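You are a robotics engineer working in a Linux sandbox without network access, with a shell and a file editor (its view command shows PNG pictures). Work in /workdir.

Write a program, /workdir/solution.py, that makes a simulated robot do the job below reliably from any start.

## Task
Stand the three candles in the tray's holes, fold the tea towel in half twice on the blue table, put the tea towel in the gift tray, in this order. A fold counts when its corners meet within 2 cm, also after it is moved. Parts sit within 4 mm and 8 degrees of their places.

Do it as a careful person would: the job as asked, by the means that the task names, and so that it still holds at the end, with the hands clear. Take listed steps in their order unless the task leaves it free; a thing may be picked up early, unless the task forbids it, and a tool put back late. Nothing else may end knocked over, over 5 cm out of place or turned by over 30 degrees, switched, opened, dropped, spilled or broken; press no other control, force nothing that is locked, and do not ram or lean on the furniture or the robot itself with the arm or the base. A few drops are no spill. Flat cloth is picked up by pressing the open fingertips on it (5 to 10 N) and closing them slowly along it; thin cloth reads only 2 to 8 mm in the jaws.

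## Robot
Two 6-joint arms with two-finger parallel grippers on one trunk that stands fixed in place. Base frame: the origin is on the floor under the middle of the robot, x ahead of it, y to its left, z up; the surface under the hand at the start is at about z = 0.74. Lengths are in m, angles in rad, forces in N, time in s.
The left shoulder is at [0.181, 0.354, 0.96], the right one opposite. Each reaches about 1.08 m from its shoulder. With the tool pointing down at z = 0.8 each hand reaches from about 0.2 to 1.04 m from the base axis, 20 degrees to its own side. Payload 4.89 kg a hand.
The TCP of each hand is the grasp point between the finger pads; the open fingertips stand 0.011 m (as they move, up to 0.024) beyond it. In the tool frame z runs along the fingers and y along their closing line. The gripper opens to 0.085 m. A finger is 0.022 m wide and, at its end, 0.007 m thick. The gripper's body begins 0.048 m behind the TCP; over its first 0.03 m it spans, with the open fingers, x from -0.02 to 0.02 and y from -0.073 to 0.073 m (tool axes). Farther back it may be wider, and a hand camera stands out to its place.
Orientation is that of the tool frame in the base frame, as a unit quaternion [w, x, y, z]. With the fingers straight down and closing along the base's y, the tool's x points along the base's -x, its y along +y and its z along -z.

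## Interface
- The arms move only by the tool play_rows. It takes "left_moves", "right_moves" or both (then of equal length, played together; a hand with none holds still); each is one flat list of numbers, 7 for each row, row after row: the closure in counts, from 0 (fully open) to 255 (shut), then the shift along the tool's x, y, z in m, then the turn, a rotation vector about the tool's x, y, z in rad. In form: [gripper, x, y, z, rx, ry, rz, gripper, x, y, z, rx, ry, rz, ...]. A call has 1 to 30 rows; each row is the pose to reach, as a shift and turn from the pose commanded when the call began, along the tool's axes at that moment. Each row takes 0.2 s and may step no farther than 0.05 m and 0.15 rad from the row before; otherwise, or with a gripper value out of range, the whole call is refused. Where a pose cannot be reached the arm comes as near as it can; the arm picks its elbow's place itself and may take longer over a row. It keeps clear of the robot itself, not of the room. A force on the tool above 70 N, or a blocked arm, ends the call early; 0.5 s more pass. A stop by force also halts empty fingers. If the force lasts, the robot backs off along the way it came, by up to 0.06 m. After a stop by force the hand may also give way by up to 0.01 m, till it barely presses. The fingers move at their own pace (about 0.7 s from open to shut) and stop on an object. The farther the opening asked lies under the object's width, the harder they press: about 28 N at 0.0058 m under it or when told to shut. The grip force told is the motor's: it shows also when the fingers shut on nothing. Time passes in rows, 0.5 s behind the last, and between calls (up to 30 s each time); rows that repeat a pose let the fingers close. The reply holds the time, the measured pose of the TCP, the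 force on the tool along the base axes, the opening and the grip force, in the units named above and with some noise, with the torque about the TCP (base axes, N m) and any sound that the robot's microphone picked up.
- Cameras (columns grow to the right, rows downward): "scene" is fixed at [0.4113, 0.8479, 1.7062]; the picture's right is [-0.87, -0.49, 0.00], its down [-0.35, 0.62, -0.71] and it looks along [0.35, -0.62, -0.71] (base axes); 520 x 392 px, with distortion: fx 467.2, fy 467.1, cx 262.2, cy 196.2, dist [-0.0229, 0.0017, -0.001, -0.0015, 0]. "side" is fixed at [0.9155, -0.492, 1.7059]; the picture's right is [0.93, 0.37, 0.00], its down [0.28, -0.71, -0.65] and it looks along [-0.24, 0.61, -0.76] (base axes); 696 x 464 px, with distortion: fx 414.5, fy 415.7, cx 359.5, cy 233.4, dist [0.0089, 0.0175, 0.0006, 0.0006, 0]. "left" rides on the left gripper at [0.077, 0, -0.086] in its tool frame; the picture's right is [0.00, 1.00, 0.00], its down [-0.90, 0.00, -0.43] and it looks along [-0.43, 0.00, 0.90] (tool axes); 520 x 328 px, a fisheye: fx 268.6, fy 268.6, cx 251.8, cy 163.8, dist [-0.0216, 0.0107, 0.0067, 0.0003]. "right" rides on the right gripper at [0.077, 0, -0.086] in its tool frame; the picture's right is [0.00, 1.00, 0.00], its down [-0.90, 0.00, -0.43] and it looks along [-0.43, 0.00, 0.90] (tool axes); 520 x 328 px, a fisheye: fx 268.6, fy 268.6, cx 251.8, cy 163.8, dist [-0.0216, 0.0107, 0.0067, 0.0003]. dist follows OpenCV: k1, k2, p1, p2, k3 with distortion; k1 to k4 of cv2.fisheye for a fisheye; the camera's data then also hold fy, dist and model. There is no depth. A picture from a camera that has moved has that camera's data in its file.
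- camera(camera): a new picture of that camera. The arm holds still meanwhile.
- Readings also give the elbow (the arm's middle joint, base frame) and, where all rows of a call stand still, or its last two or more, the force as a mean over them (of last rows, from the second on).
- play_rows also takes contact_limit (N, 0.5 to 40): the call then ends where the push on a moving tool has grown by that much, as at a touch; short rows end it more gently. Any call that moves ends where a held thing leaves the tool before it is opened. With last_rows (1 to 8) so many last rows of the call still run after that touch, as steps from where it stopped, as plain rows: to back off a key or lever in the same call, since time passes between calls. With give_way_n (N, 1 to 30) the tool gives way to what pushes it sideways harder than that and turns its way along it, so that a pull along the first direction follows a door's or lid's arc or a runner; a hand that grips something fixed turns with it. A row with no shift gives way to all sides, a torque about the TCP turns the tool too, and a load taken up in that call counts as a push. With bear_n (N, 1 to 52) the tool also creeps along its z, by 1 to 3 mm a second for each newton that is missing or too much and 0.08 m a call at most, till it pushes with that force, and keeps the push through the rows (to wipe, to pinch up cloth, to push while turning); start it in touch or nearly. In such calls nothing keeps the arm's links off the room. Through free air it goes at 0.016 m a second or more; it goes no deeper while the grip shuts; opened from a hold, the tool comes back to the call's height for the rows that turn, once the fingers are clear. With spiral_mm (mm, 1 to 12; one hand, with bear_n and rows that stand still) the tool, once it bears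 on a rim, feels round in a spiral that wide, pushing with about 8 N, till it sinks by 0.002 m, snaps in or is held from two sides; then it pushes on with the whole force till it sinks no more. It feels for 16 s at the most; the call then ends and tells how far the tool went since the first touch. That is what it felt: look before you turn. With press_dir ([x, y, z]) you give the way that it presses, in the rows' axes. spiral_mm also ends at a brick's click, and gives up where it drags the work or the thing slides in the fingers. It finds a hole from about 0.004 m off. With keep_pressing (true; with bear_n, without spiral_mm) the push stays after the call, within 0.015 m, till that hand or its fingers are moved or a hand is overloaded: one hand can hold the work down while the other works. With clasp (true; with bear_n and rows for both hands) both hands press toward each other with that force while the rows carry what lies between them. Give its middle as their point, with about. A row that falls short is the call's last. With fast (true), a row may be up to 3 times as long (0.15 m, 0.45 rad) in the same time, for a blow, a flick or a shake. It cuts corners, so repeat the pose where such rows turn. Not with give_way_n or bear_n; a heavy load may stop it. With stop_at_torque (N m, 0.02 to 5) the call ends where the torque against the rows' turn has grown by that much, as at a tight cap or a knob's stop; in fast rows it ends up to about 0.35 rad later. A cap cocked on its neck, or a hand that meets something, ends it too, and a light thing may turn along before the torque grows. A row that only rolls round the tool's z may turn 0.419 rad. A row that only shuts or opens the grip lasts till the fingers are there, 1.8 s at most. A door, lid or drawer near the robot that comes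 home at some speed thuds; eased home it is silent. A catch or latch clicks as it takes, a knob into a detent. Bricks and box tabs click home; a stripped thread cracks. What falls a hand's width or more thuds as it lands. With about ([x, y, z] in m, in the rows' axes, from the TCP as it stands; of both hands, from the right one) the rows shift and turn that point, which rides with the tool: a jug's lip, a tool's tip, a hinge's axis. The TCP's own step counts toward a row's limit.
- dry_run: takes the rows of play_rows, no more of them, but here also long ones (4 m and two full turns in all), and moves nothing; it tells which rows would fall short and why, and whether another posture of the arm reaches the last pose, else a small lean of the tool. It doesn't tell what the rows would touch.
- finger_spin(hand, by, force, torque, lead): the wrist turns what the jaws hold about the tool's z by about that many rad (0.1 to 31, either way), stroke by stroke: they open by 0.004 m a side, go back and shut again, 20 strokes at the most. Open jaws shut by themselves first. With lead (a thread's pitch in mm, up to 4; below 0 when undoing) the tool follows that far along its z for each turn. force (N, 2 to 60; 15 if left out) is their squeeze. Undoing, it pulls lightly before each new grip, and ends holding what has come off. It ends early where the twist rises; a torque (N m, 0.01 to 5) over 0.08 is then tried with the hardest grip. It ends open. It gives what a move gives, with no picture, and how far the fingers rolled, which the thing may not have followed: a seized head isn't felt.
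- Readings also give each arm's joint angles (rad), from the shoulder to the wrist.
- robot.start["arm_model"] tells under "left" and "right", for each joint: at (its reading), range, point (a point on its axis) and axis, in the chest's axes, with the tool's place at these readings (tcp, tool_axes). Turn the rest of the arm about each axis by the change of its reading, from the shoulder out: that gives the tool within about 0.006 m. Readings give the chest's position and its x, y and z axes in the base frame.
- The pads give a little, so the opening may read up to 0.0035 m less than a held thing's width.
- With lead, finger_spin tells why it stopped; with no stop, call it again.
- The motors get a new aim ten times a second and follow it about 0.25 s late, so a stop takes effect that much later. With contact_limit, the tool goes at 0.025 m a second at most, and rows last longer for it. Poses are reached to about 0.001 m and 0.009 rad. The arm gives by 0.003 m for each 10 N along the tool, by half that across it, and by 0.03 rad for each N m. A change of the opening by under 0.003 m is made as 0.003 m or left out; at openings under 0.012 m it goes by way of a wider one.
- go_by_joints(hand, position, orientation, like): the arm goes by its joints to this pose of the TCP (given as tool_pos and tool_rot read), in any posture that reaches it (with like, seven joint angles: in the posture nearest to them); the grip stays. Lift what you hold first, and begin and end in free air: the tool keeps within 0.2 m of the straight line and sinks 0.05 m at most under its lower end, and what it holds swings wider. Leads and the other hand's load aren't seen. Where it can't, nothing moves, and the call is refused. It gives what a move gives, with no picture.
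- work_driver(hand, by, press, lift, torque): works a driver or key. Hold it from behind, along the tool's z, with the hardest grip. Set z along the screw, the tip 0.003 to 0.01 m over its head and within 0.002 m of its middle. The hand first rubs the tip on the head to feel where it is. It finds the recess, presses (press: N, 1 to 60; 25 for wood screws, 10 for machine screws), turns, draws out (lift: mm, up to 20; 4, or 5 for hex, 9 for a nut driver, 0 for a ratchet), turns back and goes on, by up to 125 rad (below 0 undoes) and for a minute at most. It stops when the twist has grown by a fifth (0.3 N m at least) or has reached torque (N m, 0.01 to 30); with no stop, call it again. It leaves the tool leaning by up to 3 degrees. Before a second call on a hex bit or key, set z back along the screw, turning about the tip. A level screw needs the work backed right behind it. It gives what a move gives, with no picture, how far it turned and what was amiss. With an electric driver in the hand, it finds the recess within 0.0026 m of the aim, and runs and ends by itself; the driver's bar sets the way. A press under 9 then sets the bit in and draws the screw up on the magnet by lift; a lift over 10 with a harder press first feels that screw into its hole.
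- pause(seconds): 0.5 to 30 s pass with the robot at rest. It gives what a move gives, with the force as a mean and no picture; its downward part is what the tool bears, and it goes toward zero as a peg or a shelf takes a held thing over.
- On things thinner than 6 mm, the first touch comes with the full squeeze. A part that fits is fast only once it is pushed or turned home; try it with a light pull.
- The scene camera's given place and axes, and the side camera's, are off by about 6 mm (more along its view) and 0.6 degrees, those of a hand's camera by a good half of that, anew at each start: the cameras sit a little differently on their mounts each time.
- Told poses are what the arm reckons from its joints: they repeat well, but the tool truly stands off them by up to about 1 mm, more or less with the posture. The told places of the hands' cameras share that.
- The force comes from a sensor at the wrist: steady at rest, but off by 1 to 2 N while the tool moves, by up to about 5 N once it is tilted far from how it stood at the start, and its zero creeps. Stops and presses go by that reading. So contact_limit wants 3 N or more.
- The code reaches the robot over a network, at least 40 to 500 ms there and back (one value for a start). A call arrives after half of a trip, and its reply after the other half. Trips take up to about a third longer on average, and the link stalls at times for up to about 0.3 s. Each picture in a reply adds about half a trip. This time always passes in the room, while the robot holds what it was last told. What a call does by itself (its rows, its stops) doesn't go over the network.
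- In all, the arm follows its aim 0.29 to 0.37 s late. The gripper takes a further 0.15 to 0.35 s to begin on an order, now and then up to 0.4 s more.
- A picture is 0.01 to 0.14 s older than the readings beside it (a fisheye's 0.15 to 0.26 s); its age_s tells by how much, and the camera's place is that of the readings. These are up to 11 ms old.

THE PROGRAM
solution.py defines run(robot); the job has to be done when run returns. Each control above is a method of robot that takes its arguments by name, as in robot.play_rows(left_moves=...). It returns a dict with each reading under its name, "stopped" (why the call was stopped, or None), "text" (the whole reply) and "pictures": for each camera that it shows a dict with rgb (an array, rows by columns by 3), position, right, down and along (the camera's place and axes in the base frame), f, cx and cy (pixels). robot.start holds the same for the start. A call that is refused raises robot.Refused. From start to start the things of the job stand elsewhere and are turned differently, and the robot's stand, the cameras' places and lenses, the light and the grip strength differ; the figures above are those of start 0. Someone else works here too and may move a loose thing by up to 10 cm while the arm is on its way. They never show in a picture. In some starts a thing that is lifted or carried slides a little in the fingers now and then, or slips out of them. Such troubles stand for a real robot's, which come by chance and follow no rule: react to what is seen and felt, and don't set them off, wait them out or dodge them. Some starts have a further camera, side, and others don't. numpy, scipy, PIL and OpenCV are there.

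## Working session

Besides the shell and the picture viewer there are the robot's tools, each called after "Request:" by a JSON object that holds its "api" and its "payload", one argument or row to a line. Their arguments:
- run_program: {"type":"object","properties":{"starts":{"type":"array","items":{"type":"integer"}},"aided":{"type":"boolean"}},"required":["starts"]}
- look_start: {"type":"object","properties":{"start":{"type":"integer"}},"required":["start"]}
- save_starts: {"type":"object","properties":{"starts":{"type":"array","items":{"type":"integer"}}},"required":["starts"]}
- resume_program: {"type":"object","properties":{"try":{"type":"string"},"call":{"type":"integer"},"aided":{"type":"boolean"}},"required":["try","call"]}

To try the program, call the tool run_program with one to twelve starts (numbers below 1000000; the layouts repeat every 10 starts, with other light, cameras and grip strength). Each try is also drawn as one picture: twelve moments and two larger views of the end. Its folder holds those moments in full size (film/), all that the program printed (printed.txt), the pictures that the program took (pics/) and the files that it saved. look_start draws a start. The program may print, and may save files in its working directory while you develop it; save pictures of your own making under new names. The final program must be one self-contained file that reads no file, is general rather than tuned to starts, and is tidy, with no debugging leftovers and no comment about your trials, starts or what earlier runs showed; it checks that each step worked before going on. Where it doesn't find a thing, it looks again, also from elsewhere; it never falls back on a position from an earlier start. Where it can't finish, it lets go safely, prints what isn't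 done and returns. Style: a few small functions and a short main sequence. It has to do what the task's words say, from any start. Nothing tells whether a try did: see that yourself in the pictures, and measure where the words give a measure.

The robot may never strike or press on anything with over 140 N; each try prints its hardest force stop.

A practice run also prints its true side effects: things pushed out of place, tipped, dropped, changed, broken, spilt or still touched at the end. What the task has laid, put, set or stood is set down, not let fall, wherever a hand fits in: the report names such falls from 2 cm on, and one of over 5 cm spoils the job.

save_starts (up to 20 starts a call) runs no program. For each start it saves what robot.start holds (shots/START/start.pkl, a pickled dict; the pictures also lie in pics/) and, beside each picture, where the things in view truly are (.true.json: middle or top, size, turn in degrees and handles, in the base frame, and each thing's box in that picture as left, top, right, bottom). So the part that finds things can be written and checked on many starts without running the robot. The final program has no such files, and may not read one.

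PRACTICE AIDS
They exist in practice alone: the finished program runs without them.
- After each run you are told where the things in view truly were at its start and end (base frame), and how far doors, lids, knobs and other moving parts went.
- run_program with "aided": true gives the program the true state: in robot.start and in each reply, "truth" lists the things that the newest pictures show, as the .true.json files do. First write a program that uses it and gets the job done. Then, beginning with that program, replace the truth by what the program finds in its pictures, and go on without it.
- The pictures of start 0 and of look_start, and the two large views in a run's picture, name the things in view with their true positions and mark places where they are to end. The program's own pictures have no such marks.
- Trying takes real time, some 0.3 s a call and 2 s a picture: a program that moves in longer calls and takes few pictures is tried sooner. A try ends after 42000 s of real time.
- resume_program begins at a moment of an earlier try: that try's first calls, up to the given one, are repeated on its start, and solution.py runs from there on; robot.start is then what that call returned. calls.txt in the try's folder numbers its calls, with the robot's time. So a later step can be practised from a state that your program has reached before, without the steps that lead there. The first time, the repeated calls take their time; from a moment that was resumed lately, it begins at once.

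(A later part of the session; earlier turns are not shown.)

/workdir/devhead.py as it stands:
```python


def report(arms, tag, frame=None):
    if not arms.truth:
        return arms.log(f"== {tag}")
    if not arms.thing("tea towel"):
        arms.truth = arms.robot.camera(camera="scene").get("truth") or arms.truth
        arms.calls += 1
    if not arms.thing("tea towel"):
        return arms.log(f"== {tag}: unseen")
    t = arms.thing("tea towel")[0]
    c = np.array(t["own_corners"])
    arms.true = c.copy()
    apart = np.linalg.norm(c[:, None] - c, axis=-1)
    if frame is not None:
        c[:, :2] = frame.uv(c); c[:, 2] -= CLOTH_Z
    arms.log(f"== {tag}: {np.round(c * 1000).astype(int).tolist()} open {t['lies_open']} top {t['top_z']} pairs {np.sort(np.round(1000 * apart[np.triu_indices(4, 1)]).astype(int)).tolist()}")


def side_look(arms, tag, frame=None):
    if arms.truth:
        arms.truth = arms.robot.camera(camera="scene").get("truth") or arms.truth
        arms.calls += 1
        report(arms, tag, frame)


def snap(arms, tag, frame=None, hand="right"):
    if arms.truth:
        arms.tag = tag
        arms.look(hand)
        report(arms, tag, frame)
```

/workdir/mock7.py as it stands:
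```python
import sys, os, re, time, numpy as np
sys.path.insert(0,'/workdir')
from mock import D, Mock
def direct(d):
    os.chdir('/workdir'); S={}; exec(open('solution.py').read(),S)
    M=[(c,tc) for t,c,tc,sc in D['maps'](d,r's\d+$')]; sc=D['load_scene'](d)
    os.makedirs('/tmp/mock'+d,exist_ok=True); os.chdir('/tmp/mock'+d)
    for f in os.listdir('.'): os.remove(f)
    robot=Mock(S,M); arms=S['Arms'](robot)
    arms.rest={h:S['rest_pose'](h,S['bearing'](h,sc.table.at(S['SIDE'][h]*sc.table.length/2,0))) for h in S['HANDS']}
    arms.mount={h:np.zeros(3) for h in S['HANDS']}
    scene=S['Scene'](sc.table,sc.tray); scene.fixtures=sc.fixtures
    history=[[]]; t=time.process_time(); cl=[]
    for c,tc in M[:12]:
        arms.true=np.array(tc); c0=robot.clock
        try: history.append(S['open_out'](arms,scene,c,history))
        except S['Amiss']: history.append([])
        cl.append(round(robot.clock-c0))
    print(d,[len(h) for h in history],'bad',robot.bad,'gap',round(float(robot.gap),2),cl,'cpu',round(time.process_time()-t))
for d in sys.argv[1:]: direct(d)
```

View /workdir/pics/m.png

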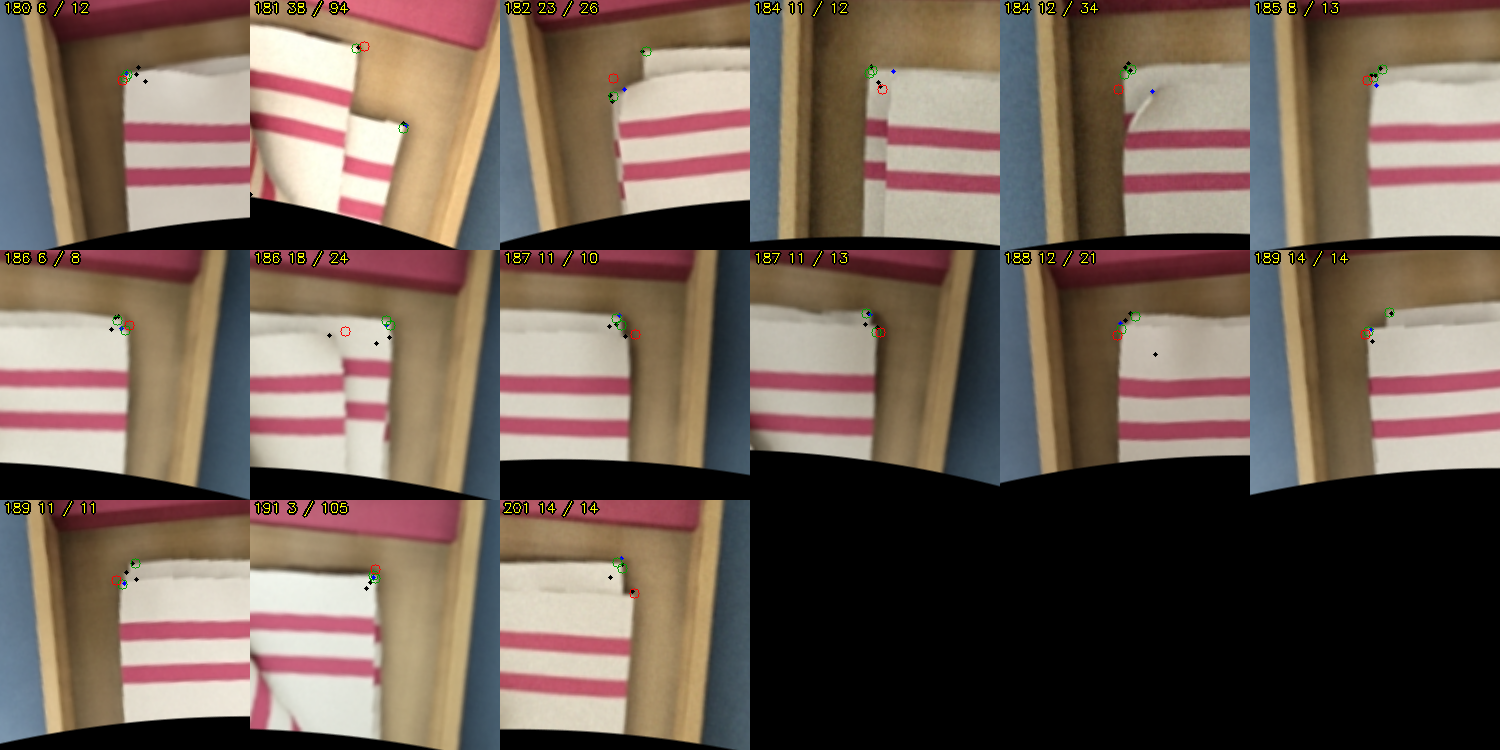

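```bash
cd /workdir && sed -i 's/c\.STEP/c.step/' mock.py && ./build.sh src/main.py devhead.py && python3 mock7.py 036_start160 036_start161 036_start164 && python3 mock6.py 030_start125 && rm -rf src_047 && cp -r src src_047
```

```text
036_start160 [0, 1, 2, 1, 2, 2, 2, 1, 2, 2, 2, 2, 2] bad 0 gap 0.22 [25, 22, 22, 21, 20, 20, 23, 23, 20, 20, 20, 20] cpu 10
036_start161 [0, 1, 1, 1, 1, 2, 1, 2, 1, 2, 1, 2, 1] bad 0 gap 0.21 [21, 24, 25, 26, 24, 22, 23, 23, 22, 21, 22, 23] cpu 16
036_start164 [0, 1, 2, 2, 1, 2, 2, 2, 1, 2, 2] bad 0 gap 0.34 [21, 22, 21, 24, 23, 20, 20, 21, 23, 22] cpu 9
030_start125 first u 0.08 second u 0.02 left far [0.296, 0.412] cpu 0.1 0.3
   bad 0 gap 0.05 clock 0 0 151 cpu 2 ['nip[0.9, 0.9]', 'down v 0.12 [0.8, 0.8] wz 0.945', 'nip[0.9, 0.9]', 'down v 0.25 [0.8, 0.8] wz 0.943', 'look left tilt -0.07 z 0.88', 'nip[0.9]', 'look right tilt 0.04 z 0.88']
   recover bad 0 gap 0.05 1 2 2
```

```bash
cd /workdir; ls -la --time-style=full-iso runs | awk '{print $6,$7,$9}' | grep -E "0(01|11|17|24|30|34|36|39|40|46)_" | awk '!s[substr($3,1,3)]++'; grep -rl "UTC" runs/039_start189 runs/045_start189 2>/dev/null | head
```

```text
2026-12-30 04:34:40.751677629 011_start61
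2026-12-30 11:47:39.644773376 017_start100
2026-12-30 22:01:02.318325651 024_start76
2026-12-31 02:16:45.778972812 030_start120
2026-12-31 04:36:16.707325884 034_start127
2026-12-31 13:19:46.164650683 036_start160
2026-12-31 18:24:51.833422785 039_start180
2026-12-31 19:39:23.177611379 040_start189
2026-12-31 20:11:04.337691567 046_start189
runs/039_start189/pics/274_right.png
```

Request:
{"api": "save_starts", "payload": {
  "starts": [0]
}}

```text
shots/0: start.pkl, pics/000_scene.true.json, pics/000_right.true.json, pics/000_left.true.json, pics/000_side.true.json
```

Request:
{"api": "run_program", "payload": {
  "starts": [210,211,212,213,214,215,216,217,218,219,220,227],
  "aided": true
}}

```text
start 210: the program ran to its end; ended at 829 s after 355 calls; force stops 0; side effects: none; picture: runs/048_start210/film.png
truly, at the start (base frame, m): amber candle middle [0.885, 0.536, 0.775], turned 33.0 degrees; amber candle middle [0.749, 0.362, 0.775], turned -16.0 degrees; amber candle middle [0.906, 0.397, 0.775], turned 48.0 degrees; tea towel middle [0.901, 0.202, 0.765], its own corners [[1.019, 0.278, 0.741], [0.942, 0.158, 0.741], [0.789, 0.153, 0.741], [0.863, 0.262, 0.792]], 23% lying open; blue table top [0.98, 0.12, 0.74], turned -90.0 degrees; gift tray top [0.825, -0.215, 0.745], turned -90.0 degrees; gift tray middle [0.865, -0.215, 0.76], turned -90.0 degrees
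truly, at the end (base frame, m): amber candle middle [1.009, -0.137, 0.78], turned -22.0 degrees; amber candle middle [1.008, -0.285, 0.78], turned -66.0 degrees; amber candle middle [1.008, -0.211, 0.78], turned -2.0 degrees; tea towel middle [0.822, -0.205, 0.749], its own corners [[0.942, -0.125, 0.749], [0.943, -0.126, 0.747], [0.942, -0.125, 0.746], [0.935, -0.122, 0.756]], 26% lying open; blue table top [0.98, 0.12, 0.74], turned -90.0 degrees; gift tray top [0.824, -0.213, 0.745], turned -90.0 degrees
Not done: the tea towel isn't folded twice and in the tray.

start 211: the program ran to its end; ended at 696 s after 279 calls; force stops 0; side effects: none; picture: runs/048_start211/film.png
truly, at the start (base frame, m): amber candle middle [0.776, -0.135, 0.775], turned -27.0 degrees; amber candle middle [0.883, -0.255, 0.775], turned -168.0 degrees; amber candle middle [0.828, -0.33, 0.775], turned 164.0 degrees; tea towel middle [0.634, -0.41, 0.765], its own corners [[0.774, -0.461, 0.741], [0.638, -0.466, 0.741], [0.543, -0.347, 0.746], [0.672, -0.269, 0.741]], 25% lying open; blue table top [0.707, -0.608, 0.74], turned -135.0 degrees; gift tray top [0.361, -0.735, 0.745], turned -135.0 degrees; gift tray middle [0.389, -0.764, 0.76], turned -135.0 degrees
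truly, at the end (base frame, m): amber candle middle [0.44, -0.918, 0.78], turned -101.0 degrees; amber candle middle [0.546, -0.815, 0.78], turned 142.0 degrees; amber candle middle [0.493, -0.867, 0.78], turned 111.0 degrees; tea towel middle [0.97, -0.33, 0.75], its own corners [[1.026, -0.49, 0.741], [0.88, -0.127, 0.76], [0.871, -0.136, 0.757], [1.085, -0.522, 0.741]], 36% lying open; blue table top [0.707, -0.608, 0.74], turned -135.0 degrees; gift tray top [0.362, -0.736, 0.745], turned -135.0 degrees
Not done: the tea towel isn't folded twice and in the tray.

start 212: the program ran to its end; ended at 720 s after 274 calls; force stops 0; side effects: none; picture: runs/048_start212/film.png
truly, at the start (base frame, m): amber candle middle [0.776, 0.403, 0.775], turned -129.0 degrees; amber candle middle [0.91, 0.201, 0.775], turned -69.0 degrees; amber candle middle [0.666, 0.258, 0.775], turned 165.0 degrees; tea towel middle [0.846, 0.015, 0.764], its own corners [[0.977, 0.08, 0.741], [0.869, -0.035, 0.741], [0.717, -0.025, 0.741], [0.857, 0.107, 0.764]], 23% lying open; blue table top [0.93, -0.03, 0.74], turned -90.0 degrees; gift tray top [0.775, -0.365, 0.745], turned -90.0 degrees; gift tray middle [0.815, -0.365, 0.76], turned -90.0 degrees
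truly, at the end (base frame, m): amber candle middle [0.96, -0.29, 0.78], turned 177.0 degrees; amber candle middle [0.958, -0.364, 0.78], turned -113.0 degrees; amber candle middle [0.96, -0.438, 0.78], turned 116.0 degrees; tea towel middle [0.918, 0.098, 0.746], its own corners [[0.944, 0.318, 0.768], [0.955, -0.149, 0.741], [0.931, -0.148, 0.755], [0.951, 0.327, 0.744]], 38% lying open; blue table top [0.93, -0.03, 0.74], turned -90.0 degrees; gift tray top [0.775, -0.364, 0.745], turned -90.0 degrees
Not done: the tea towel isn't folded twice and in the tray.

start 213: the program ran to its end; ended at 710 s after 296 calls; force stops 0; side effects: none; picture: runs/048_start213/film.png
truly, at the start (base frame, m): amber candle middle [0.85, 0.51, 0.775], turned -94.0 degrees; amber candle middle [0.977, 0.351, 0.775], turned 175.0 degrees; amber candle middle [0.702, 0.506, 0.775], turned 164.0 degrees; tea towel middle [0.73, 0.155, 0.764], its own corners [[0.851, 0.257, 0.741], [0.782, 0.121, 0.741], [0.623, 0.076, 0.741], [0.681, 0.262, 0.751]], 27% lying open; blue table top [0.93, 0.07, 0.74], turned -90.0 degrees; gift tray top [0.775, -0.265, 0.745], turned -90.0 degrees; gift tray middle [0.815, -0.265, 0.76], turned -90.0 degrees
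truly, at the end (base frame, m): amber candle middle [0.962, -0.189, 0.78], turned -144.0 degrees; amber candle middle [0.962, -0.263, 0.78], turned 133.0 degrees; amber candle middle [0.962, -0.337, 0.78], turned 104.0 degrees; tea towel middle [0.885, 0.135, 0.746], its own corners [[0.987, -0.035, 0.77], [0.715, 0.269, 0.745], [0.901, 0.413, 0.744], [0.753, -0.029, 0.741]], 49% lying open; blue table top [0.93, 0.07, 0.74], turned -90.0 degrees; gift tray top [0.776, -0.264, 0.745], turned -90.0 degrees
Not done: the tea towel isn't folded twice and in the tray.

start 214: the program ran to its end; ended at 687 s after 234 calls; force stops 0; side effects: none; picture: runs/048_start214/film.png
truly, at the start (base frame, m): amber candle middle [0.827, 0.371, 0.775], turned -161.0 degrees; amber candle middle [0.921, 0.363, 0.775], turned -11.0 degrees; amber candle middle [0.768, 0.184, 0.775], turned -103.0 degrees; tea towel middle [0.946, 0.028, 0.765], its own corners [[1.045, 0.14, 0.741], [0.991, 0.003, 0.741], [0.846, -0.046, 0.741], [0.916, 0.082, 0.798]], 22% lying open; blue table top [1.03, -0.03, 0.74], turned -90.0 degrees; gift tray top [0.875, -0.365, 0.745], turned -90.0 degrees; gift tray middle [0.915, -0.365, 0.76], turned -90.0 degrees
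truly, at the end (base frame, m): amber candle middle [1.061, -0.364, 0.78], turned 147.0 degrees; amber candle middle [1.061, -0.291, 0.78], turned -60.0 degrees; amber candle middle [1.061, -0.438, 0.78], turned -138.0 degrees; tea towel middle [0.946, 0.028, 0.765], its own corners [[1.045, 0.14, 0.741], [0.991, 0.003, 0.741], [0.846, -0.046, 0.741], [0.916, 0.082, 0.798]], 22% lying open; blue table top [1.03, -0.03, 0.74], turned -90.0 degrees; gift tray top [0.876, -0.365, 0.745], turned -90.0 degrees
Not done: the tea towel isn't folded twice and in the tray.

start 215: the program ran to its end; ended at 852 s after 340 calls; force stops 0; side effects: none; picture: runs/048_start215/film.png
truly, at the start (base frame, m): amber candle middle [0.794, 0.245, 0.775], turned 112.0 degrees; amber candle middle [0.681, 0.401, 0.775], turned 148.0 degrees; amber candle middle [0.9, 0.287, 0.775], turned -167.0 degrees; tea towel middle [0.816, 0.043, 0.763], its own corners [[0.943, 0.12, 0.741], [0.861, -0.001, 0.741], [0.704, -0.029, 0.741], [0.783, 0.124, 0.758]], 23% lying open; blue table top [0.93, -0.03, 0.74], turned -90.0 degrees; gift tray top [0.775, -0.365, 0.745], turned -90.0 degrees; gift tray middle [0.815, -0.365, 0.76], turned -90.0 degrees
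truly, at the end (base frame, m): amber candle middle [0.96, -0.44, 0.78], turned 64.0 degrees; amber candle middle [0.959, -0.367, 0.78], turned 90.0 degrees; amber candle middle [0.958, -0.293, 0.78], turned 144.0 degrees; tea towel middle [0.775, -0.368, 0.749], its own corners [[0.897, -0.451, 0.752], [0.896, -0.442, 0.752], [0.891, -0.45, 0.754], [0.897, -0.451, 0.75]], 26% lying open; blue table top [0.93, -0.03, 0.74], turned -90.0 degrees; gift tray top [0.775, -0.365, 0.745], turned -90.0 degrees
Not done: the tea towel isn't folded twice and in the tray.

start 216: the program ran to its end; ended at 688 s after 264 calls; force stops 0; side effects: none; picture: runs/048_start216/film.png
truly, at the start (base frame, m): amber candle middle [0.86, 0.249, 0.775], turned -47.0 degrees; amber candle middle [0.982, 0.297, 0.775], turned 72.0 degrees; amber candle middle [0.778, 0.225, 0.775], turned -70.0 degrees; tea towel middle [0.774, -0.097, 0.763], its own corners [[0.892, -0.006, 0.741], [0.829, -0.136, 0.741], [0.655, -0.16, 0.741], [0.755, -0.02, 0.774]], 24% lying open; blue table top [0.93, -0.13, 0.74], turned -90.0 degrees; gift tray top [0.775, -0.465, 0.745], turned -90.0 degrees; gift tray middle [0.815, -0.465, 0.76], turned -90.0 degrees
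truly, at the end (base frame, m): amber candle middle [0.963, -0.461, 0.78], turned -90.0 degrees; amber candle middle [0.96, -0.388, 0.78], turned 24.0 degrees; amber candle middle [0.963, -0.535, 0.78], turned -121.0 degrees; tea towel middle [0.888, -0.07, 0.75], its own corners [[1.047, -0.137, 0.741], [0.771, 0.114, 0.742], [0.819, 0.137, 0.742], [1.064, -0.132, 0.741]], 36% lying open; blue table top [0.93, -0.13, 0.74], turned -90.0 degrees; gift tray top [0.778, -0.463, 0.745], turned -90.0 degrees
Not done: the tea towel isn't folded twice and in the tray.

start 217: the program ran to its end; ended at 697 s after 284 calls; force stops 0; side effects: none; picture: runs/048_start217/film.png
truly, at the start (base frame, m): amber candle middle [0.839, 0.218, 0.775], turned 136.0 degrees; amber candle middle [0.713, 0.261, 0.775], turned 138.0 degrees; amber candle middle [0.827, 0.315, 0.775], turned -84.0 degrees; tea towel middle [0.836, 0.011, 0.764], its own corners [[0.957, 0.085, 0.741], [0.861, -0.041, 0.741], [0.731, -0.012, 0.741], [0.823, 0.061, 0.79]], 23% lying open; blue table top [0.98, -0.08, 0.74], turned -90.0 degrees; gift tray top [0.825, -0.415, 0.745], turned -90.0 degrees
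truly, at the end (base frame, m): amber candle middle [1.011, -0.415, 0.78], turned 98.0 degrees; amber candle middle [1.011, -0.488, 0.78], turned 88.0 degrees; amber candle middle [1.012, -0.34, 0.78], turned -134.0 degrees; tea towel middle [0.844, 0.301, 0.749], its own corners [[0.781, 0.505, 0.743], [0.894, 0.106, 0.741], [0.841, 0.09, 0.741], [0.769, 0.522, 0.741]], 34% lying open; blue table top [0.98, -0.08, 0.74], turned -90.0 degrees; gift tray top [0.826, -0.415, 0.745], turned -90.0 degrees
Not done: the tea towel isn't folded twice and in the tray.

start 218: the program ran to its end; ended at 280 s after 156 calls; force stops 0; side effects: none; picture: runs/048_start218/film.png
truly, at the start (base frame, m): amber candle middle [0.829, 0.578, 0.775], turned 94.0 degrees; amber candle middle [0.913, 0.55, 0.775], turned 41.0 degrees; amber candle middle [0.778, 0.49, 0.775], turned 105.0 degrees; tea towel middle [0.855, 0.067, 0.762], its own corners [[0.979, 0.164, 0.741], [0.894, 0.039, 0.741], [0.728, 0.017, 0.741], [0.807, 0.142, 0.768]], 23% lying open; blue table top [0.98, 0.07, 0.74], turned -90.0 degrees; gift tray top [0.825, -0.265, 0.745], turned -90.0 degrees; gift tray middle [0.865, -0.265, 0.76], turned -90.0 degrees
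truly, at the end (base frame, m): amber candle middle [1.009, -0.266, 0.78], turned 28.0 degrees; amber candle middle [0.784, 0.11, 0.779], turned 6.0 degrees; amber candle middle [1.01, -0.339, 0.78], turned 41.0 degrees; tea towel middle [0.856, 0.067, 0.759], its own corners [[0.98, 0.163, 0.741], [0.894, 0.039, 0.741], [0.728, 0.018, 0.741], [0.808, 0.138, 0.76]], 23% lying open; blue table top [0.98, 0.07, 0.74], turned -90.0 degrees; gift tray top [0.825, -0.265, 0.745], turned -90.0 degrees
Not done: the candles aren't all in their holes, so the tea towel wasn't begun.

start 219: the program ran to its end; ended at 687 s after 298 calls; force stops 0; side effects: none; picture: runs/048_start219/film.png
truly, at the start (base frame, m): amber candle middle [0.64, 0.277, 0.775], turned 176.0 degrees; amber candle middle [1.047, 0.446, 0.775], turned -91.0 degrees; amber candle middle [0.898, 0.38, 0.775], turned 147.0 degrees; tea towel middle [0.75, 0.089, 0.763], its own corners [[0.891, 0.159, 0.741], [0.775, 0.043, 0.741], [0.642, 0.102, 0.741], [0.65, 0.223, 0.741]], 27% lying open; blue table top [0.93, 0.07, 0.74], turned -90.0 degrees; gift tray top [0.775, -0.265, 0.745], turned -90.0 degrees; gift tray middle [0.815, -0.265, 0.76], turned -90.0 degrees
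truly, at the end (base frame, m): amber candle middle [0.961, -0.339, 0.78], turned 131.0 degrees; amber candle middle [0.96, -0.191, 0.78], turned -136.0 degrees; amber candle middle [0.96, -0.265, 0.78], turned 98.0 degrees; tea towel middle [0.919, 0.154, 0.748], its own corners [[0.783, -0.016, 0.741], [0.903, 0.408, 0.741], [0.9, 0.403, 0.742], [0.915, -0.067, 0.758]], 37% lying open; blue table top [0.93, 0.07, 0.74], turned -90.0 degrees; gift tray top [0.776, -0.265, 0.745], turned -90.0 degrees
Not done: the tea towel isn't folded twice and in the tray.

start 220: the program ran to its end; ended at 694 s after 279 calls; force stops 0; side effects: none; picture: runs/048_start220/film.png
truly, at the start (base frame, m): amber candle middle [0.885, 0.536, 0.775], turned 33.0 degrees; amber candle middle [0.749, 0.362, 0.775], turned -16.0 degrees; amber candle middle [0.906, 0.397, 0.775], turned 48.0 degrees; tea towel middle [0.901, 0.202, 0.765], its own corners [[1.019, 0.278, 0.741], [0.942, 0.158, 0.741], [0.789, 0.153, 0.741], [0.863, 0.262, 0.792]], 23% lying open; blue table top [0.98, 0.12, 0.74], turned -90.0 degrees; gift tray top [0.825, -0.215, 0.745], turned -90.0 degrees
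truly, at the end (base frame, m): amber candle middle [1.011, -0.138, 0.78], turned -21.0 degrees; amber candle middle [1.011, -0.287, 0.78], turned -64.0 degrees; amber candle middle [1.011, -0.214, 0.78], turned -1.0 degrees; tea towel middle [0.802, 0.398, 0.752], its own corners [[0.698, 0.405, 0.741], [0.747, 0.242, 0.741], [0.882, 0.204, 0.741], [0.839, 0.641, 0.741]], 42% lying open; blue table top [0.98, 0.12, 0.74], turned -90.0 degrees; gift tray top [0.826, -0.214, 0.745], turned -90.0 degrees
Not done: the tea towel isn't folded twice and in the tray.

start 227: the program ran to its end; ended at 706 s after 263 calls; force stops 0; side effects: none; picture: runs/048_start227/film.png
truly, at the start (base frame, m): amber candle middle [0.839, 0.218, 0.775], turned 136.0 degrees; amber candle middle [0.713, 0.261, 0.775], turned 138.0 degrees; amber candle middle [0.827, 0.315, 0.775], turned -84.0 degrees; tea towel middle [0.836, 0.011, 0.764], its own corners [[0.957, 0.085, 0.741], [0.861, -0.041, 0.741], [0.731, -0.012, 0.741], [0.823, 0.061, 0.79]], 23% lying open; blue table top [0.98, -0.08, 0.74], turned -90.0 degrees; gift tray top [0.825, -0.415, 0.745], turned -90.0 degrees; gift tray middle [0.865, -0.415, 0.76], turned -90.0 degrees
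truly, at the end (base frame, m): amber candle middle [1.012, -0.413, 0.78], turned 98.0 degrees; amber candle middle [1.013, -0.487, 0.78], turned 88.0 degrees; amber candle middle [1.012, -0.339, 0.78], turned -133.0 degrees; tea towel middle [0.914, 0.033, 0.748], its own corners [[0.728, 0.194, 0.741], [0.937, -0.124, 0.75], [0.98, -0.197, 0.751], [0.941, 0.262, 0.743]], 44% lying open; blue table top [0.98, -0.08, 0.74], turned -90.0 degrees; gift tray top [0.827, -0.414, 0.745], turned -90.0 degrees
Not done: the tea towel isn't folded twice and in the tray.
```

```bash
cd /workdir && for d in runs/048_*; do echo "=== $d"; grep -E '!FOLD|STRIP|PACKET|STROKE|APART|AMISS|LAY OUT|SHORT|PACKED|CANDLES|STUCK|REFUSED|END' $d/log.txt | cut -c1-230; done
```

```text
=== runs/048_start210
#70 [450s clk 136.5] CANDLES True
#116 [2841s clk 278.8] !FOLD anchor left
#145 [3376s clk 323.6] STRIP depths [178, 180, 180, 180, 178, 178] length 0.496
#176 [4226s clk 386.1] PACKET box 255 x 183
#178 [4233s clk 388.1] == packetcorner APART 9 [[91, 3], [93, 5], [88, 12]]: [[92, 5, 3], [87, 16, 7], [82, 9, 8], [91, 5, 5]] open 0.26 top 0.758 pairs [2, 9, 10, 12, 12, 13]
#196 [4609s clk 433.6] PACKET box 252 x 186
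#198 [4635s clk 438.4] STROKE -1 r:[ 0.923 -0.289  0.826  0.499  0.    -0.006] w=0.0000 F=[-1.3  1.4 -0.3]
#200 [4641s clk 440.4] PACKET box 254 x 186
#202 [4648s clk 442.4] == traycorner APART 8 [[-84, -1], [-85, 0], [-87, 7]]: [[-83, 3, 17], [-82, 2, 6], [-77, -2, 6], [-84, -1, 9]] open 0.26 top 0.773 pairs [5, 6, 8, 9, 11, 13]
#202 [4648s clk 442.4] PACKED 9
#202 [4648s clk 442.4] AMISS 
#276 [7085s clk 663.2] !FOLD anchor left
#302 [7533s clk 709.5] STRIP depths [178, 179, 182, 178, 177, 176] length 0.496
#332 [8039s clk 771.7] PACKET box 256 x 183
#334 [8051s clk 774.5] == packetcorner APART 13 [[83, 0], [90, 6], [88, 12]]: [[86, 2, 6], [83, 8, 6], [87, 14, 11], [90, 7, 0]] open 0.26 top 0.758 pairs [7, 8, 9, 9, 13, 14]
#352 [8656s clk 822.5] PACKET box 254 x 184
#354 [8666s clk 824.5] == traycorner APART 12 [[-83, 1], [-87, 7], [-88, 12]]: [[-84, 3, 8], [-83, 2, 6], [-84, 3, 5], [-87, 10, 15]] open 0.26 top 0.769 pairs [2, 2, 3, 10, 13, 13]
#354 [8666s clk 824.5] PACKED 13
#354 [8666s clk 824.5] AMISS 
#355 [8679s clk 829.0] END the tea towel isn't folded twice and in the tray
=== runs/048_start211
#53 [351s clk 99.9] CANDLES True
#90 [1893s clk 199.3] !FOLD anchor right
#124 [2671s clk 257.5] STRIP depths [169, 172, 173, 179, 178, 176] length 0.496
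#159 [3569s clk 332.6] PACKET box 236 x 185
#161 [3576s clk 334.4] == packetcorner APART 11 [[-90, 0], [-92, 4], [-90, -7]]: [[-89, -7, 16], [-80, -5, 0], [-89, -15, 0], [-80, -5, 12]] open 0.26 top 0.765 pairs [11, 12, 13, 18, 18, 19]
#179 [4196s clk 385.0] AMISS __init__:1650 < smooth_out:1717 < put_in_tray:1743 < fold_and_pack:1777
#273 [7158s clk 673.5] SHORT 0.577 stopped in row 4 (left hand): the held thing left the tool; the commanded pose is now the measured one l:[ 0.819 -0.199  0.903  1.598 -0.389 -0.155] w=0.0000 F=[-0.3 -0.4  0.7]
#279 [7226s clk 695.7] END the tea towel isn't folded twice and in the tray
=== runs/048_start212
#61 [433s clk 129.5] CANDLES True
#101 [2230s clk 245.4] !FOLD anchor right
#127 [2826s clk 296.1] STRIP depths [178, 181, 181, 181, 181, 178] length 0.496
#158 [3771s clk 365.6] PACKET box 254 x 184
#160 [3786s clk 370.3] == packetcorner APART 9 [[-89, 1], [-90, 2], [-85, 9]]: [[-84, 11, 6], [-84, 6, 1], [-89, 2, 3], [-83, 7, 4]] open 0.27 top 0.758 pairs [3, 4, 7, 7, 8, 11]
#178 [4379s clk 421.2] PACKET box 252 x 186
#180 [4396s clk 427.0] STROKE -1 r:[ 0.874 -0.443  0.826  0.493 -0.    -0.002] w=0.0000 F=[ 0.4 -0.7  0.2]
#182 [4404s clk 429.5] PACKET box 252 x 186
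#184 [4420s clk 435.4] STROKE -1 r:[ 0.873 -0.443  0.826  0.497 -0.004  0.001] w=0.0000 F=[ 0.  -0.6  0.6]
#186 [4428s clk 437.8] PACKET box 250 x 186
#188 [4445s clk 443.6] STROKE -1 r:[ 0.873 -0.443  0.826  0.499 -0.001  0.002] w=0.0000 F=[-0.2 -1.1  0.4]
#190 [4452s clk 446.2] PACKET box 252 x 186
#192 [4468s clk 452.0] STROKE -1 r:[ 0.873 -0.443  0.826  0.491 -0.001  0.002] w=0.0000 F=[-0.1 -0.8  0.6]
#192 [4468s clk 452.0] AMISS smooth_out:1724 < put_in_tray:1743 < fold_and_pack:1777
#192 [4468s clk 452.0] LAY OUT ['right']
#274 [7051s clk 719.9] END the tea towel isn't folded twice and in the tray
=== runs/048_start213
#82 [482s clk 145.5] CANDLES True
#153 [3543s clk 354.6] !FOLD anchor left
#179 [4151s clk 400.4] STRIP depths [180, 180, 180, 182, 180, 178] length 0.494
#211 [4707s clk 462.8] PACKET box 250 x 185
#213 [4713s clk 464.5] == packetcorner APART 6 [[92, 1], [93, 2], [90, 7]]: [[82, 2, 8], [86, -1, 1], [92, 1, 1], [87, 7, 7]] open 0.26 top 0.764 pairs [6, 7, 9, 10, 10, 12]
#231 [5200s clk 514.6] PACKET box 253 x 187
#233 [5241s clk 519.5] STROKE -1 r:[ 0.876 -0.34   0.825  0.504 -0.002  0.   ] w=0.0000 F=[ 0.4  0.1 -0.1]
#235 [5248s clk 521.6] PACKET box 253 x 187
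#237 [5258s clk 524.2] == traycorner APART 11 [[-80, 1], [-87, 10], [-88, 7]]: [[-79, 1, 6], [-80, 1, 9], [-86, 10, 11], [-82, 3, 5]] open 0.26 top 0.768 pairs [3, 3, 5, 10, 10, 12]
#237 [5258s clk 524.2] PACKED 11
#237 [5258s clk 524.2] AMISS 
#296 [7377s clk 710.1] END the tea towel isn't folded twice and in the tray
=== runs/048_start214
#73 [514s clk 158.6] CANDLES True
#86 [631s clk 198.9] SHORT 0.013  l:[ 0.781 -0.111  1.349 -0.121  0.741 -0.397] w=0.0000 F=[ 1.  -0.8 -0.1]
#102 [799s clk 252.7] SHORT 0.013  l:[ 0.778 -0.11   1.348 -0.126  0.747 -0.4  ] w=0.0000 F=[ 1.2 -1.1 -0.3]
#118 [965s clk 306.4] SHORT 0.016  l:[ 0.779 -0.113  1.346 -0.121  0.741 -0.397] w=0.0000 F=[ 1.4 -0.8 -0.1]
#182 [1574s clk 515.4] SHORT 0.013  l:[ 0.776 -0.109  1.348 -0.125  0.742 -0.396] w=0.0000 F=[ 1.8 -1.   0. ]
#234 [2075s clk 687.2] END the tea towel isn't folded twice and in the tray
=== runs/048_start215
#71 [476s clk 146.5] CANDLES True
#108 [2307s clk 259.5] !FOLD anchor right
#134 [2899s clk 309.2] STRIP depths [178, 179, 179, 183, 185, 184] length 0.502
#165 [3884s clk 381.6] PACKET box 256 x 184
#167 [3898s clk 386.4] == packetcorner APART 8 [[-91, -1], [-92, 0], [-91, 7]]: [[-88, 6, 6], [-91, 1, 0], [-90, 1, 2], [-76, 0, 3]] open 0.27 top 0.76 pairs [2, 7, 8, 14, 14, 15]
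#185 [4479s clk 437.9] PACKET box 253 x 188
#187 [4493s clk 443.6] STROKE -1 r:[ 0.873 -0.446  0.826  0.501 -0.003 -0.003] w=0.0000 F=[ 0.2 -0.4  0. ]
#189 [4500s clk 446.0] PACKET box 253 x 188
#191 [4517s clk 451.7] STROKE -1 r:[ 0.872 -0.445  0.826  0.497  0.002 -0.   ] w=0.0000 F=[0.2 0.  0.1]
#193 [4524s clk 454.1] PACKET box 254 x 186
#195 [4539s clk 459.8] STROKE -1 r:[ 0.873 -0.446  0.825  0.501  0.     0.   ] w=0.0000 F=[-0.2 -0.1 -0.2]
#197 [4547s clk 462.2] PACKET box 253 x 188
#199 [4560s clk 467.9] STROKE -1 r:[ 0.873 -0.446  0.825  0.499  0.001 -0.002] w=0.0000 F=[ 0.1 -0.6 -0.1]
#199 [4560s clk 467.9] AMISS smooth_out:1724 < put_in_tray:1743 < fold_and_pack:1777
#199 [4560s clk 467.9] LAY OUT ['right']
#255 [6448s clk 655.4] !FOLD anchor right
#281 [6939s clk 704.7] STRIP depths [175, 175, 178, 178, 179, 178] length 0.500
#313 [7674s clk 784.2] PACKET box 252 x 185
#315 [7680s clk 786.6] == packetcorner APART 7 [[-87, 2], [-88, 3], [-88, 9]]: [[-85, 7, 2], [-77, 4, 2], [-87, 4, 0], [-85, 9, 3]] open 0.26 top 0.757 pairs [2, 4, 6, 9, 9, 10]
#333 [8085s clk 836.6] PACKET box 252 x 186
#335 [8132s clk 842.3] STROKE 1 r:[ 0.875 -0.288  0.826 -0.493 -0.002  0.001] w=0.0000 F=[-0.2 -0.2  0. ]
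#337 [8147s clk 844.6] PACKET box 252 x 184
#339 [8156s clk 847.0] == traycorner APART 6 [[87, 1], [88, 2], [89, 6]]: [[86, -1, 11], [77, -1, 11], [85, 5, 13], [86, -1, 9]] open 0.26 top 0.767 pairs [2, 6, 7, 9, 9, 10]
#339 [8156s clk 847.0] PACKED 7
#339 [8156s clk 847.0] AMISS 
#340 [8168s clk 851.6] END the tea towel isn't folded twice and in the tray
=== runs/048_start216
#70 [522s clk 154.6] CANDLES True
#167 [4647s clk 451.6] !FOLD anchor left
#198 [5264s clk 513.4] STRIP depths [180, 180, 181, 181, 180, 179] length 0.502
#228 [5946s clk 584.3] PACKET box 255 x 184
#230 [5954s clk 587.0] == packetcorner APART 8 [[89, 4], [91, 7], [87, 12]]: [[90, 6, 3], [85, 8, 5], [86, 15, 6], [91, 10, 0]] open 0.27 top 0.756 pairs [5, 6, 7, 8, 9, 10]
#248 [6491s clk 638.5] PACKET box 252 x 186
#250 [6499s clk 641.9] == traycorner APART 11 [[-82, -1], [-86, 2], [-89, 7]]: [[-86, -2, 6], [-83, -4, 6], [-83, 0, 5], [-88, 4, 11]] open 0.25 top 0.767 pairs [4, 4, 4, 8, 9, 11]
#250 [6499s clk 641.9] PACKED 11
#250 [6499s clk 641.9] AMISS 
#264 [7093s clk 688.0] END the tea towel isn't folded twice and in the tray
=== runs/048_start217
#60 [389s clk 116.2] SHORT 0.457 stopped in row 6 (right hand): the held thing left the tool; the commanded pose is now the measured one r:[0.796 0.06  0.909 0.577 0.252 0.005] w=0.0304 F=[ 0.9 -0.3 -0.2]
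#100 [660s clk 197.5] CANDLES True
#180 [4301s clk 440.3] !FOLD anchor right
#206 [4652s clk 489.2] STRIP depths [178, 180, 181, 181, 179, 178] length 0.492
#236 [5402s clk 555.5] PACKET box 256 x 187
#238 [5410s clk 557.9] == packetcorner APART 8 [[-84, 1], [-87, 3], [-88, 7]]: [[-82, 0, 6], [-86, 1, 3], [-87, 2, 0], [-87, 7, 6]] open 0.26 top 0.758 pairs [3, 5, 7, 8, 8, 8]
#256 [5873s clk 607.7] PACKET box 251 x 185
#258 [5903s clk 613.5] STROKE 1 r:[ 0.926 -0.336  0.826 -0.503  0.     0.006] w=0.0000 F=[0.5 0.  0.1]
#260 [5915s clk 616.0] PACKET box 252 x 187
#262 [5921s clk 618.3] == traycorner APART 7 [[82, 3], [82, 4], [87, 7]]: [[83, 3, 6], [83, 4, 9], [84, 9, 19], [85, 5, 5]] open 0.26 top 0.767 pairs [3, 4, 5, 11, 14, 15]
#262 [5921s clk 618.3] PACKED 8
#262 [5921s clk 618.3] AMISS 
#284 [6868s clk 697.2] END the tea towel isn't folded twice and in the tray
=== runs/048_start218
#62 [404s clk 117.2] SHORT 0.302 stopped in row 9 (right hand): the held thing left the tool; the commanded pose is now the measured one r:[0.83  0.046 0.909 0.548 0.35  0.006] w=0.0299 F=[0.4 1.2 0.2]
#156 [982s clk 280.3] END the candles aren't all in their holes, so the tea towel wasn't begun
=== runs/048_start219
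#82 [514s clk 159.8] CANDLES True
#107 [1399s clk 227.4] !FOLD anchor left
#138 [2235s clk 287.3] STRIP depths [180, 180, 181, 178, 176, 176] length 0.496
#170 [3130s clk 355.2] PACKET box 256 x 182
#172 [3138s clk 357.4] == packetcorner APART 14 [[88, 0], [91, 2], [82, 12]]: [[90, 1, 2], [82, 7, 3], [80, 18, 13], [87, 7, 0]] open 0.26 top 0.766 pairs [6, 7, 10, 15, 18, 23]
#190 [3880s clk 407.0] PACKET box 253 x 186
#192 [3889s clk 409.3] == traycorner APART 38 [[-87, -1], [-88, 0], [-51, 7]]: [[-89, -2, 7], [-82, -2, 6], [-79, 4, 5], [-75, 29, 10]] open 0.26 top 0.776 pairs [7, 7, 12, 26, 32, 35]
#192 [3889s clk 409.3] PACKED 38
#192 [3889s clk 409.3] AMISS 
#229 [4892s clk 521.3] !FOLD anchor left
#255 [5504s clk 570.0] STRIP depths [185, 184, 180, 180, 179, 178] length 0.500
#279 [6010s clk 625.3] AMISS fold_across:1699 < fold_and_pack:1775
#279 [6010s clk 625.3] LAY OUT ['left', 'right']
#298 [6812s clk 686.6] END the tea towel isn't folded twice and in the tray
=== runs/048_start220
#70 [444s clk 134.7] CANDLES True
#110 [2333s clk 251.9] !FOLD anchor left
#136 [2948s clk 297.4] STRIP depths [183, 182, 183, 183, 180, 178] length 0.496
#166 [3792s clk 359.0] PACKET box 256 x 185
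#168 [3799s clk 361.0] == packetcorner APART 11 [[91, -1], [93, 1], [88, 10]]: [[94, 1, 0], [87, 15, 5], [84, 5, 5], [93, 4, 3]] open 0.27 top 0.758 pairs [5, 9, 11, 12, 13, 17]
#186 [4381s clk 408.7] PACKET box 250 x 186
#188 [4388s clk 410.8] == traycorner APART 5 [[-87, 2], [-88, 3], [-89, 6]]: [[-87, 4, 11], [-81, 4, 6], [-78, -1, 7], [-87, 3, 7]] open 0.26 top 0.768 pairs [4, 6, 6, 8, 10, 11]
#188 [4388s clk 410.8] PACKED 11
#188 [4388s clk 410.8] AMISS 
#279 [7707s clk 693.5] END the tea towel isn't folded twice and in the tray
=== runs/048_start227
#54 [377s clk 111.0] CANDLES True
#159 [5095s clk 444.1] !FOLD anchor right
#185 [5631s clk 493.8] STRIP depths [177, 179, 181, 181, 179, 178] length 0.495
#215 [6332s clk 562.6] PACKET box 252 x 184
#217 [6345s clk 567.3] == packetcorner APART 9 [[-82, 1], [-87, 4], [-84, 10]]: [[-83, 2, 4], [-80, 3, 2], [-88, 5, 0], [-84, 9, 6]] open 0.26 top 0.756 pairs [4, 7, 7, 8, 8, 8]
#235 [6885s clk 617.2] PACKET box 250 x 184
#237 [6893s clk 619.7] == traycorner APART 11 [[85, 1], [89, 10], [91, 10]]: [[89, -1, 10], [84, 2, 11], [90, 9, 16], [90, 2, 6]] open 0.26 top 0.766 pairs [5, 6, 8, 10, 12, 12]
#237 [6893s clk 619.7] PACKED 11
#237 [6893s clk 619.7] AMISS 
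#263 [7821s clk 706.0] END the tea towel isn't folded twice and in the tray
```

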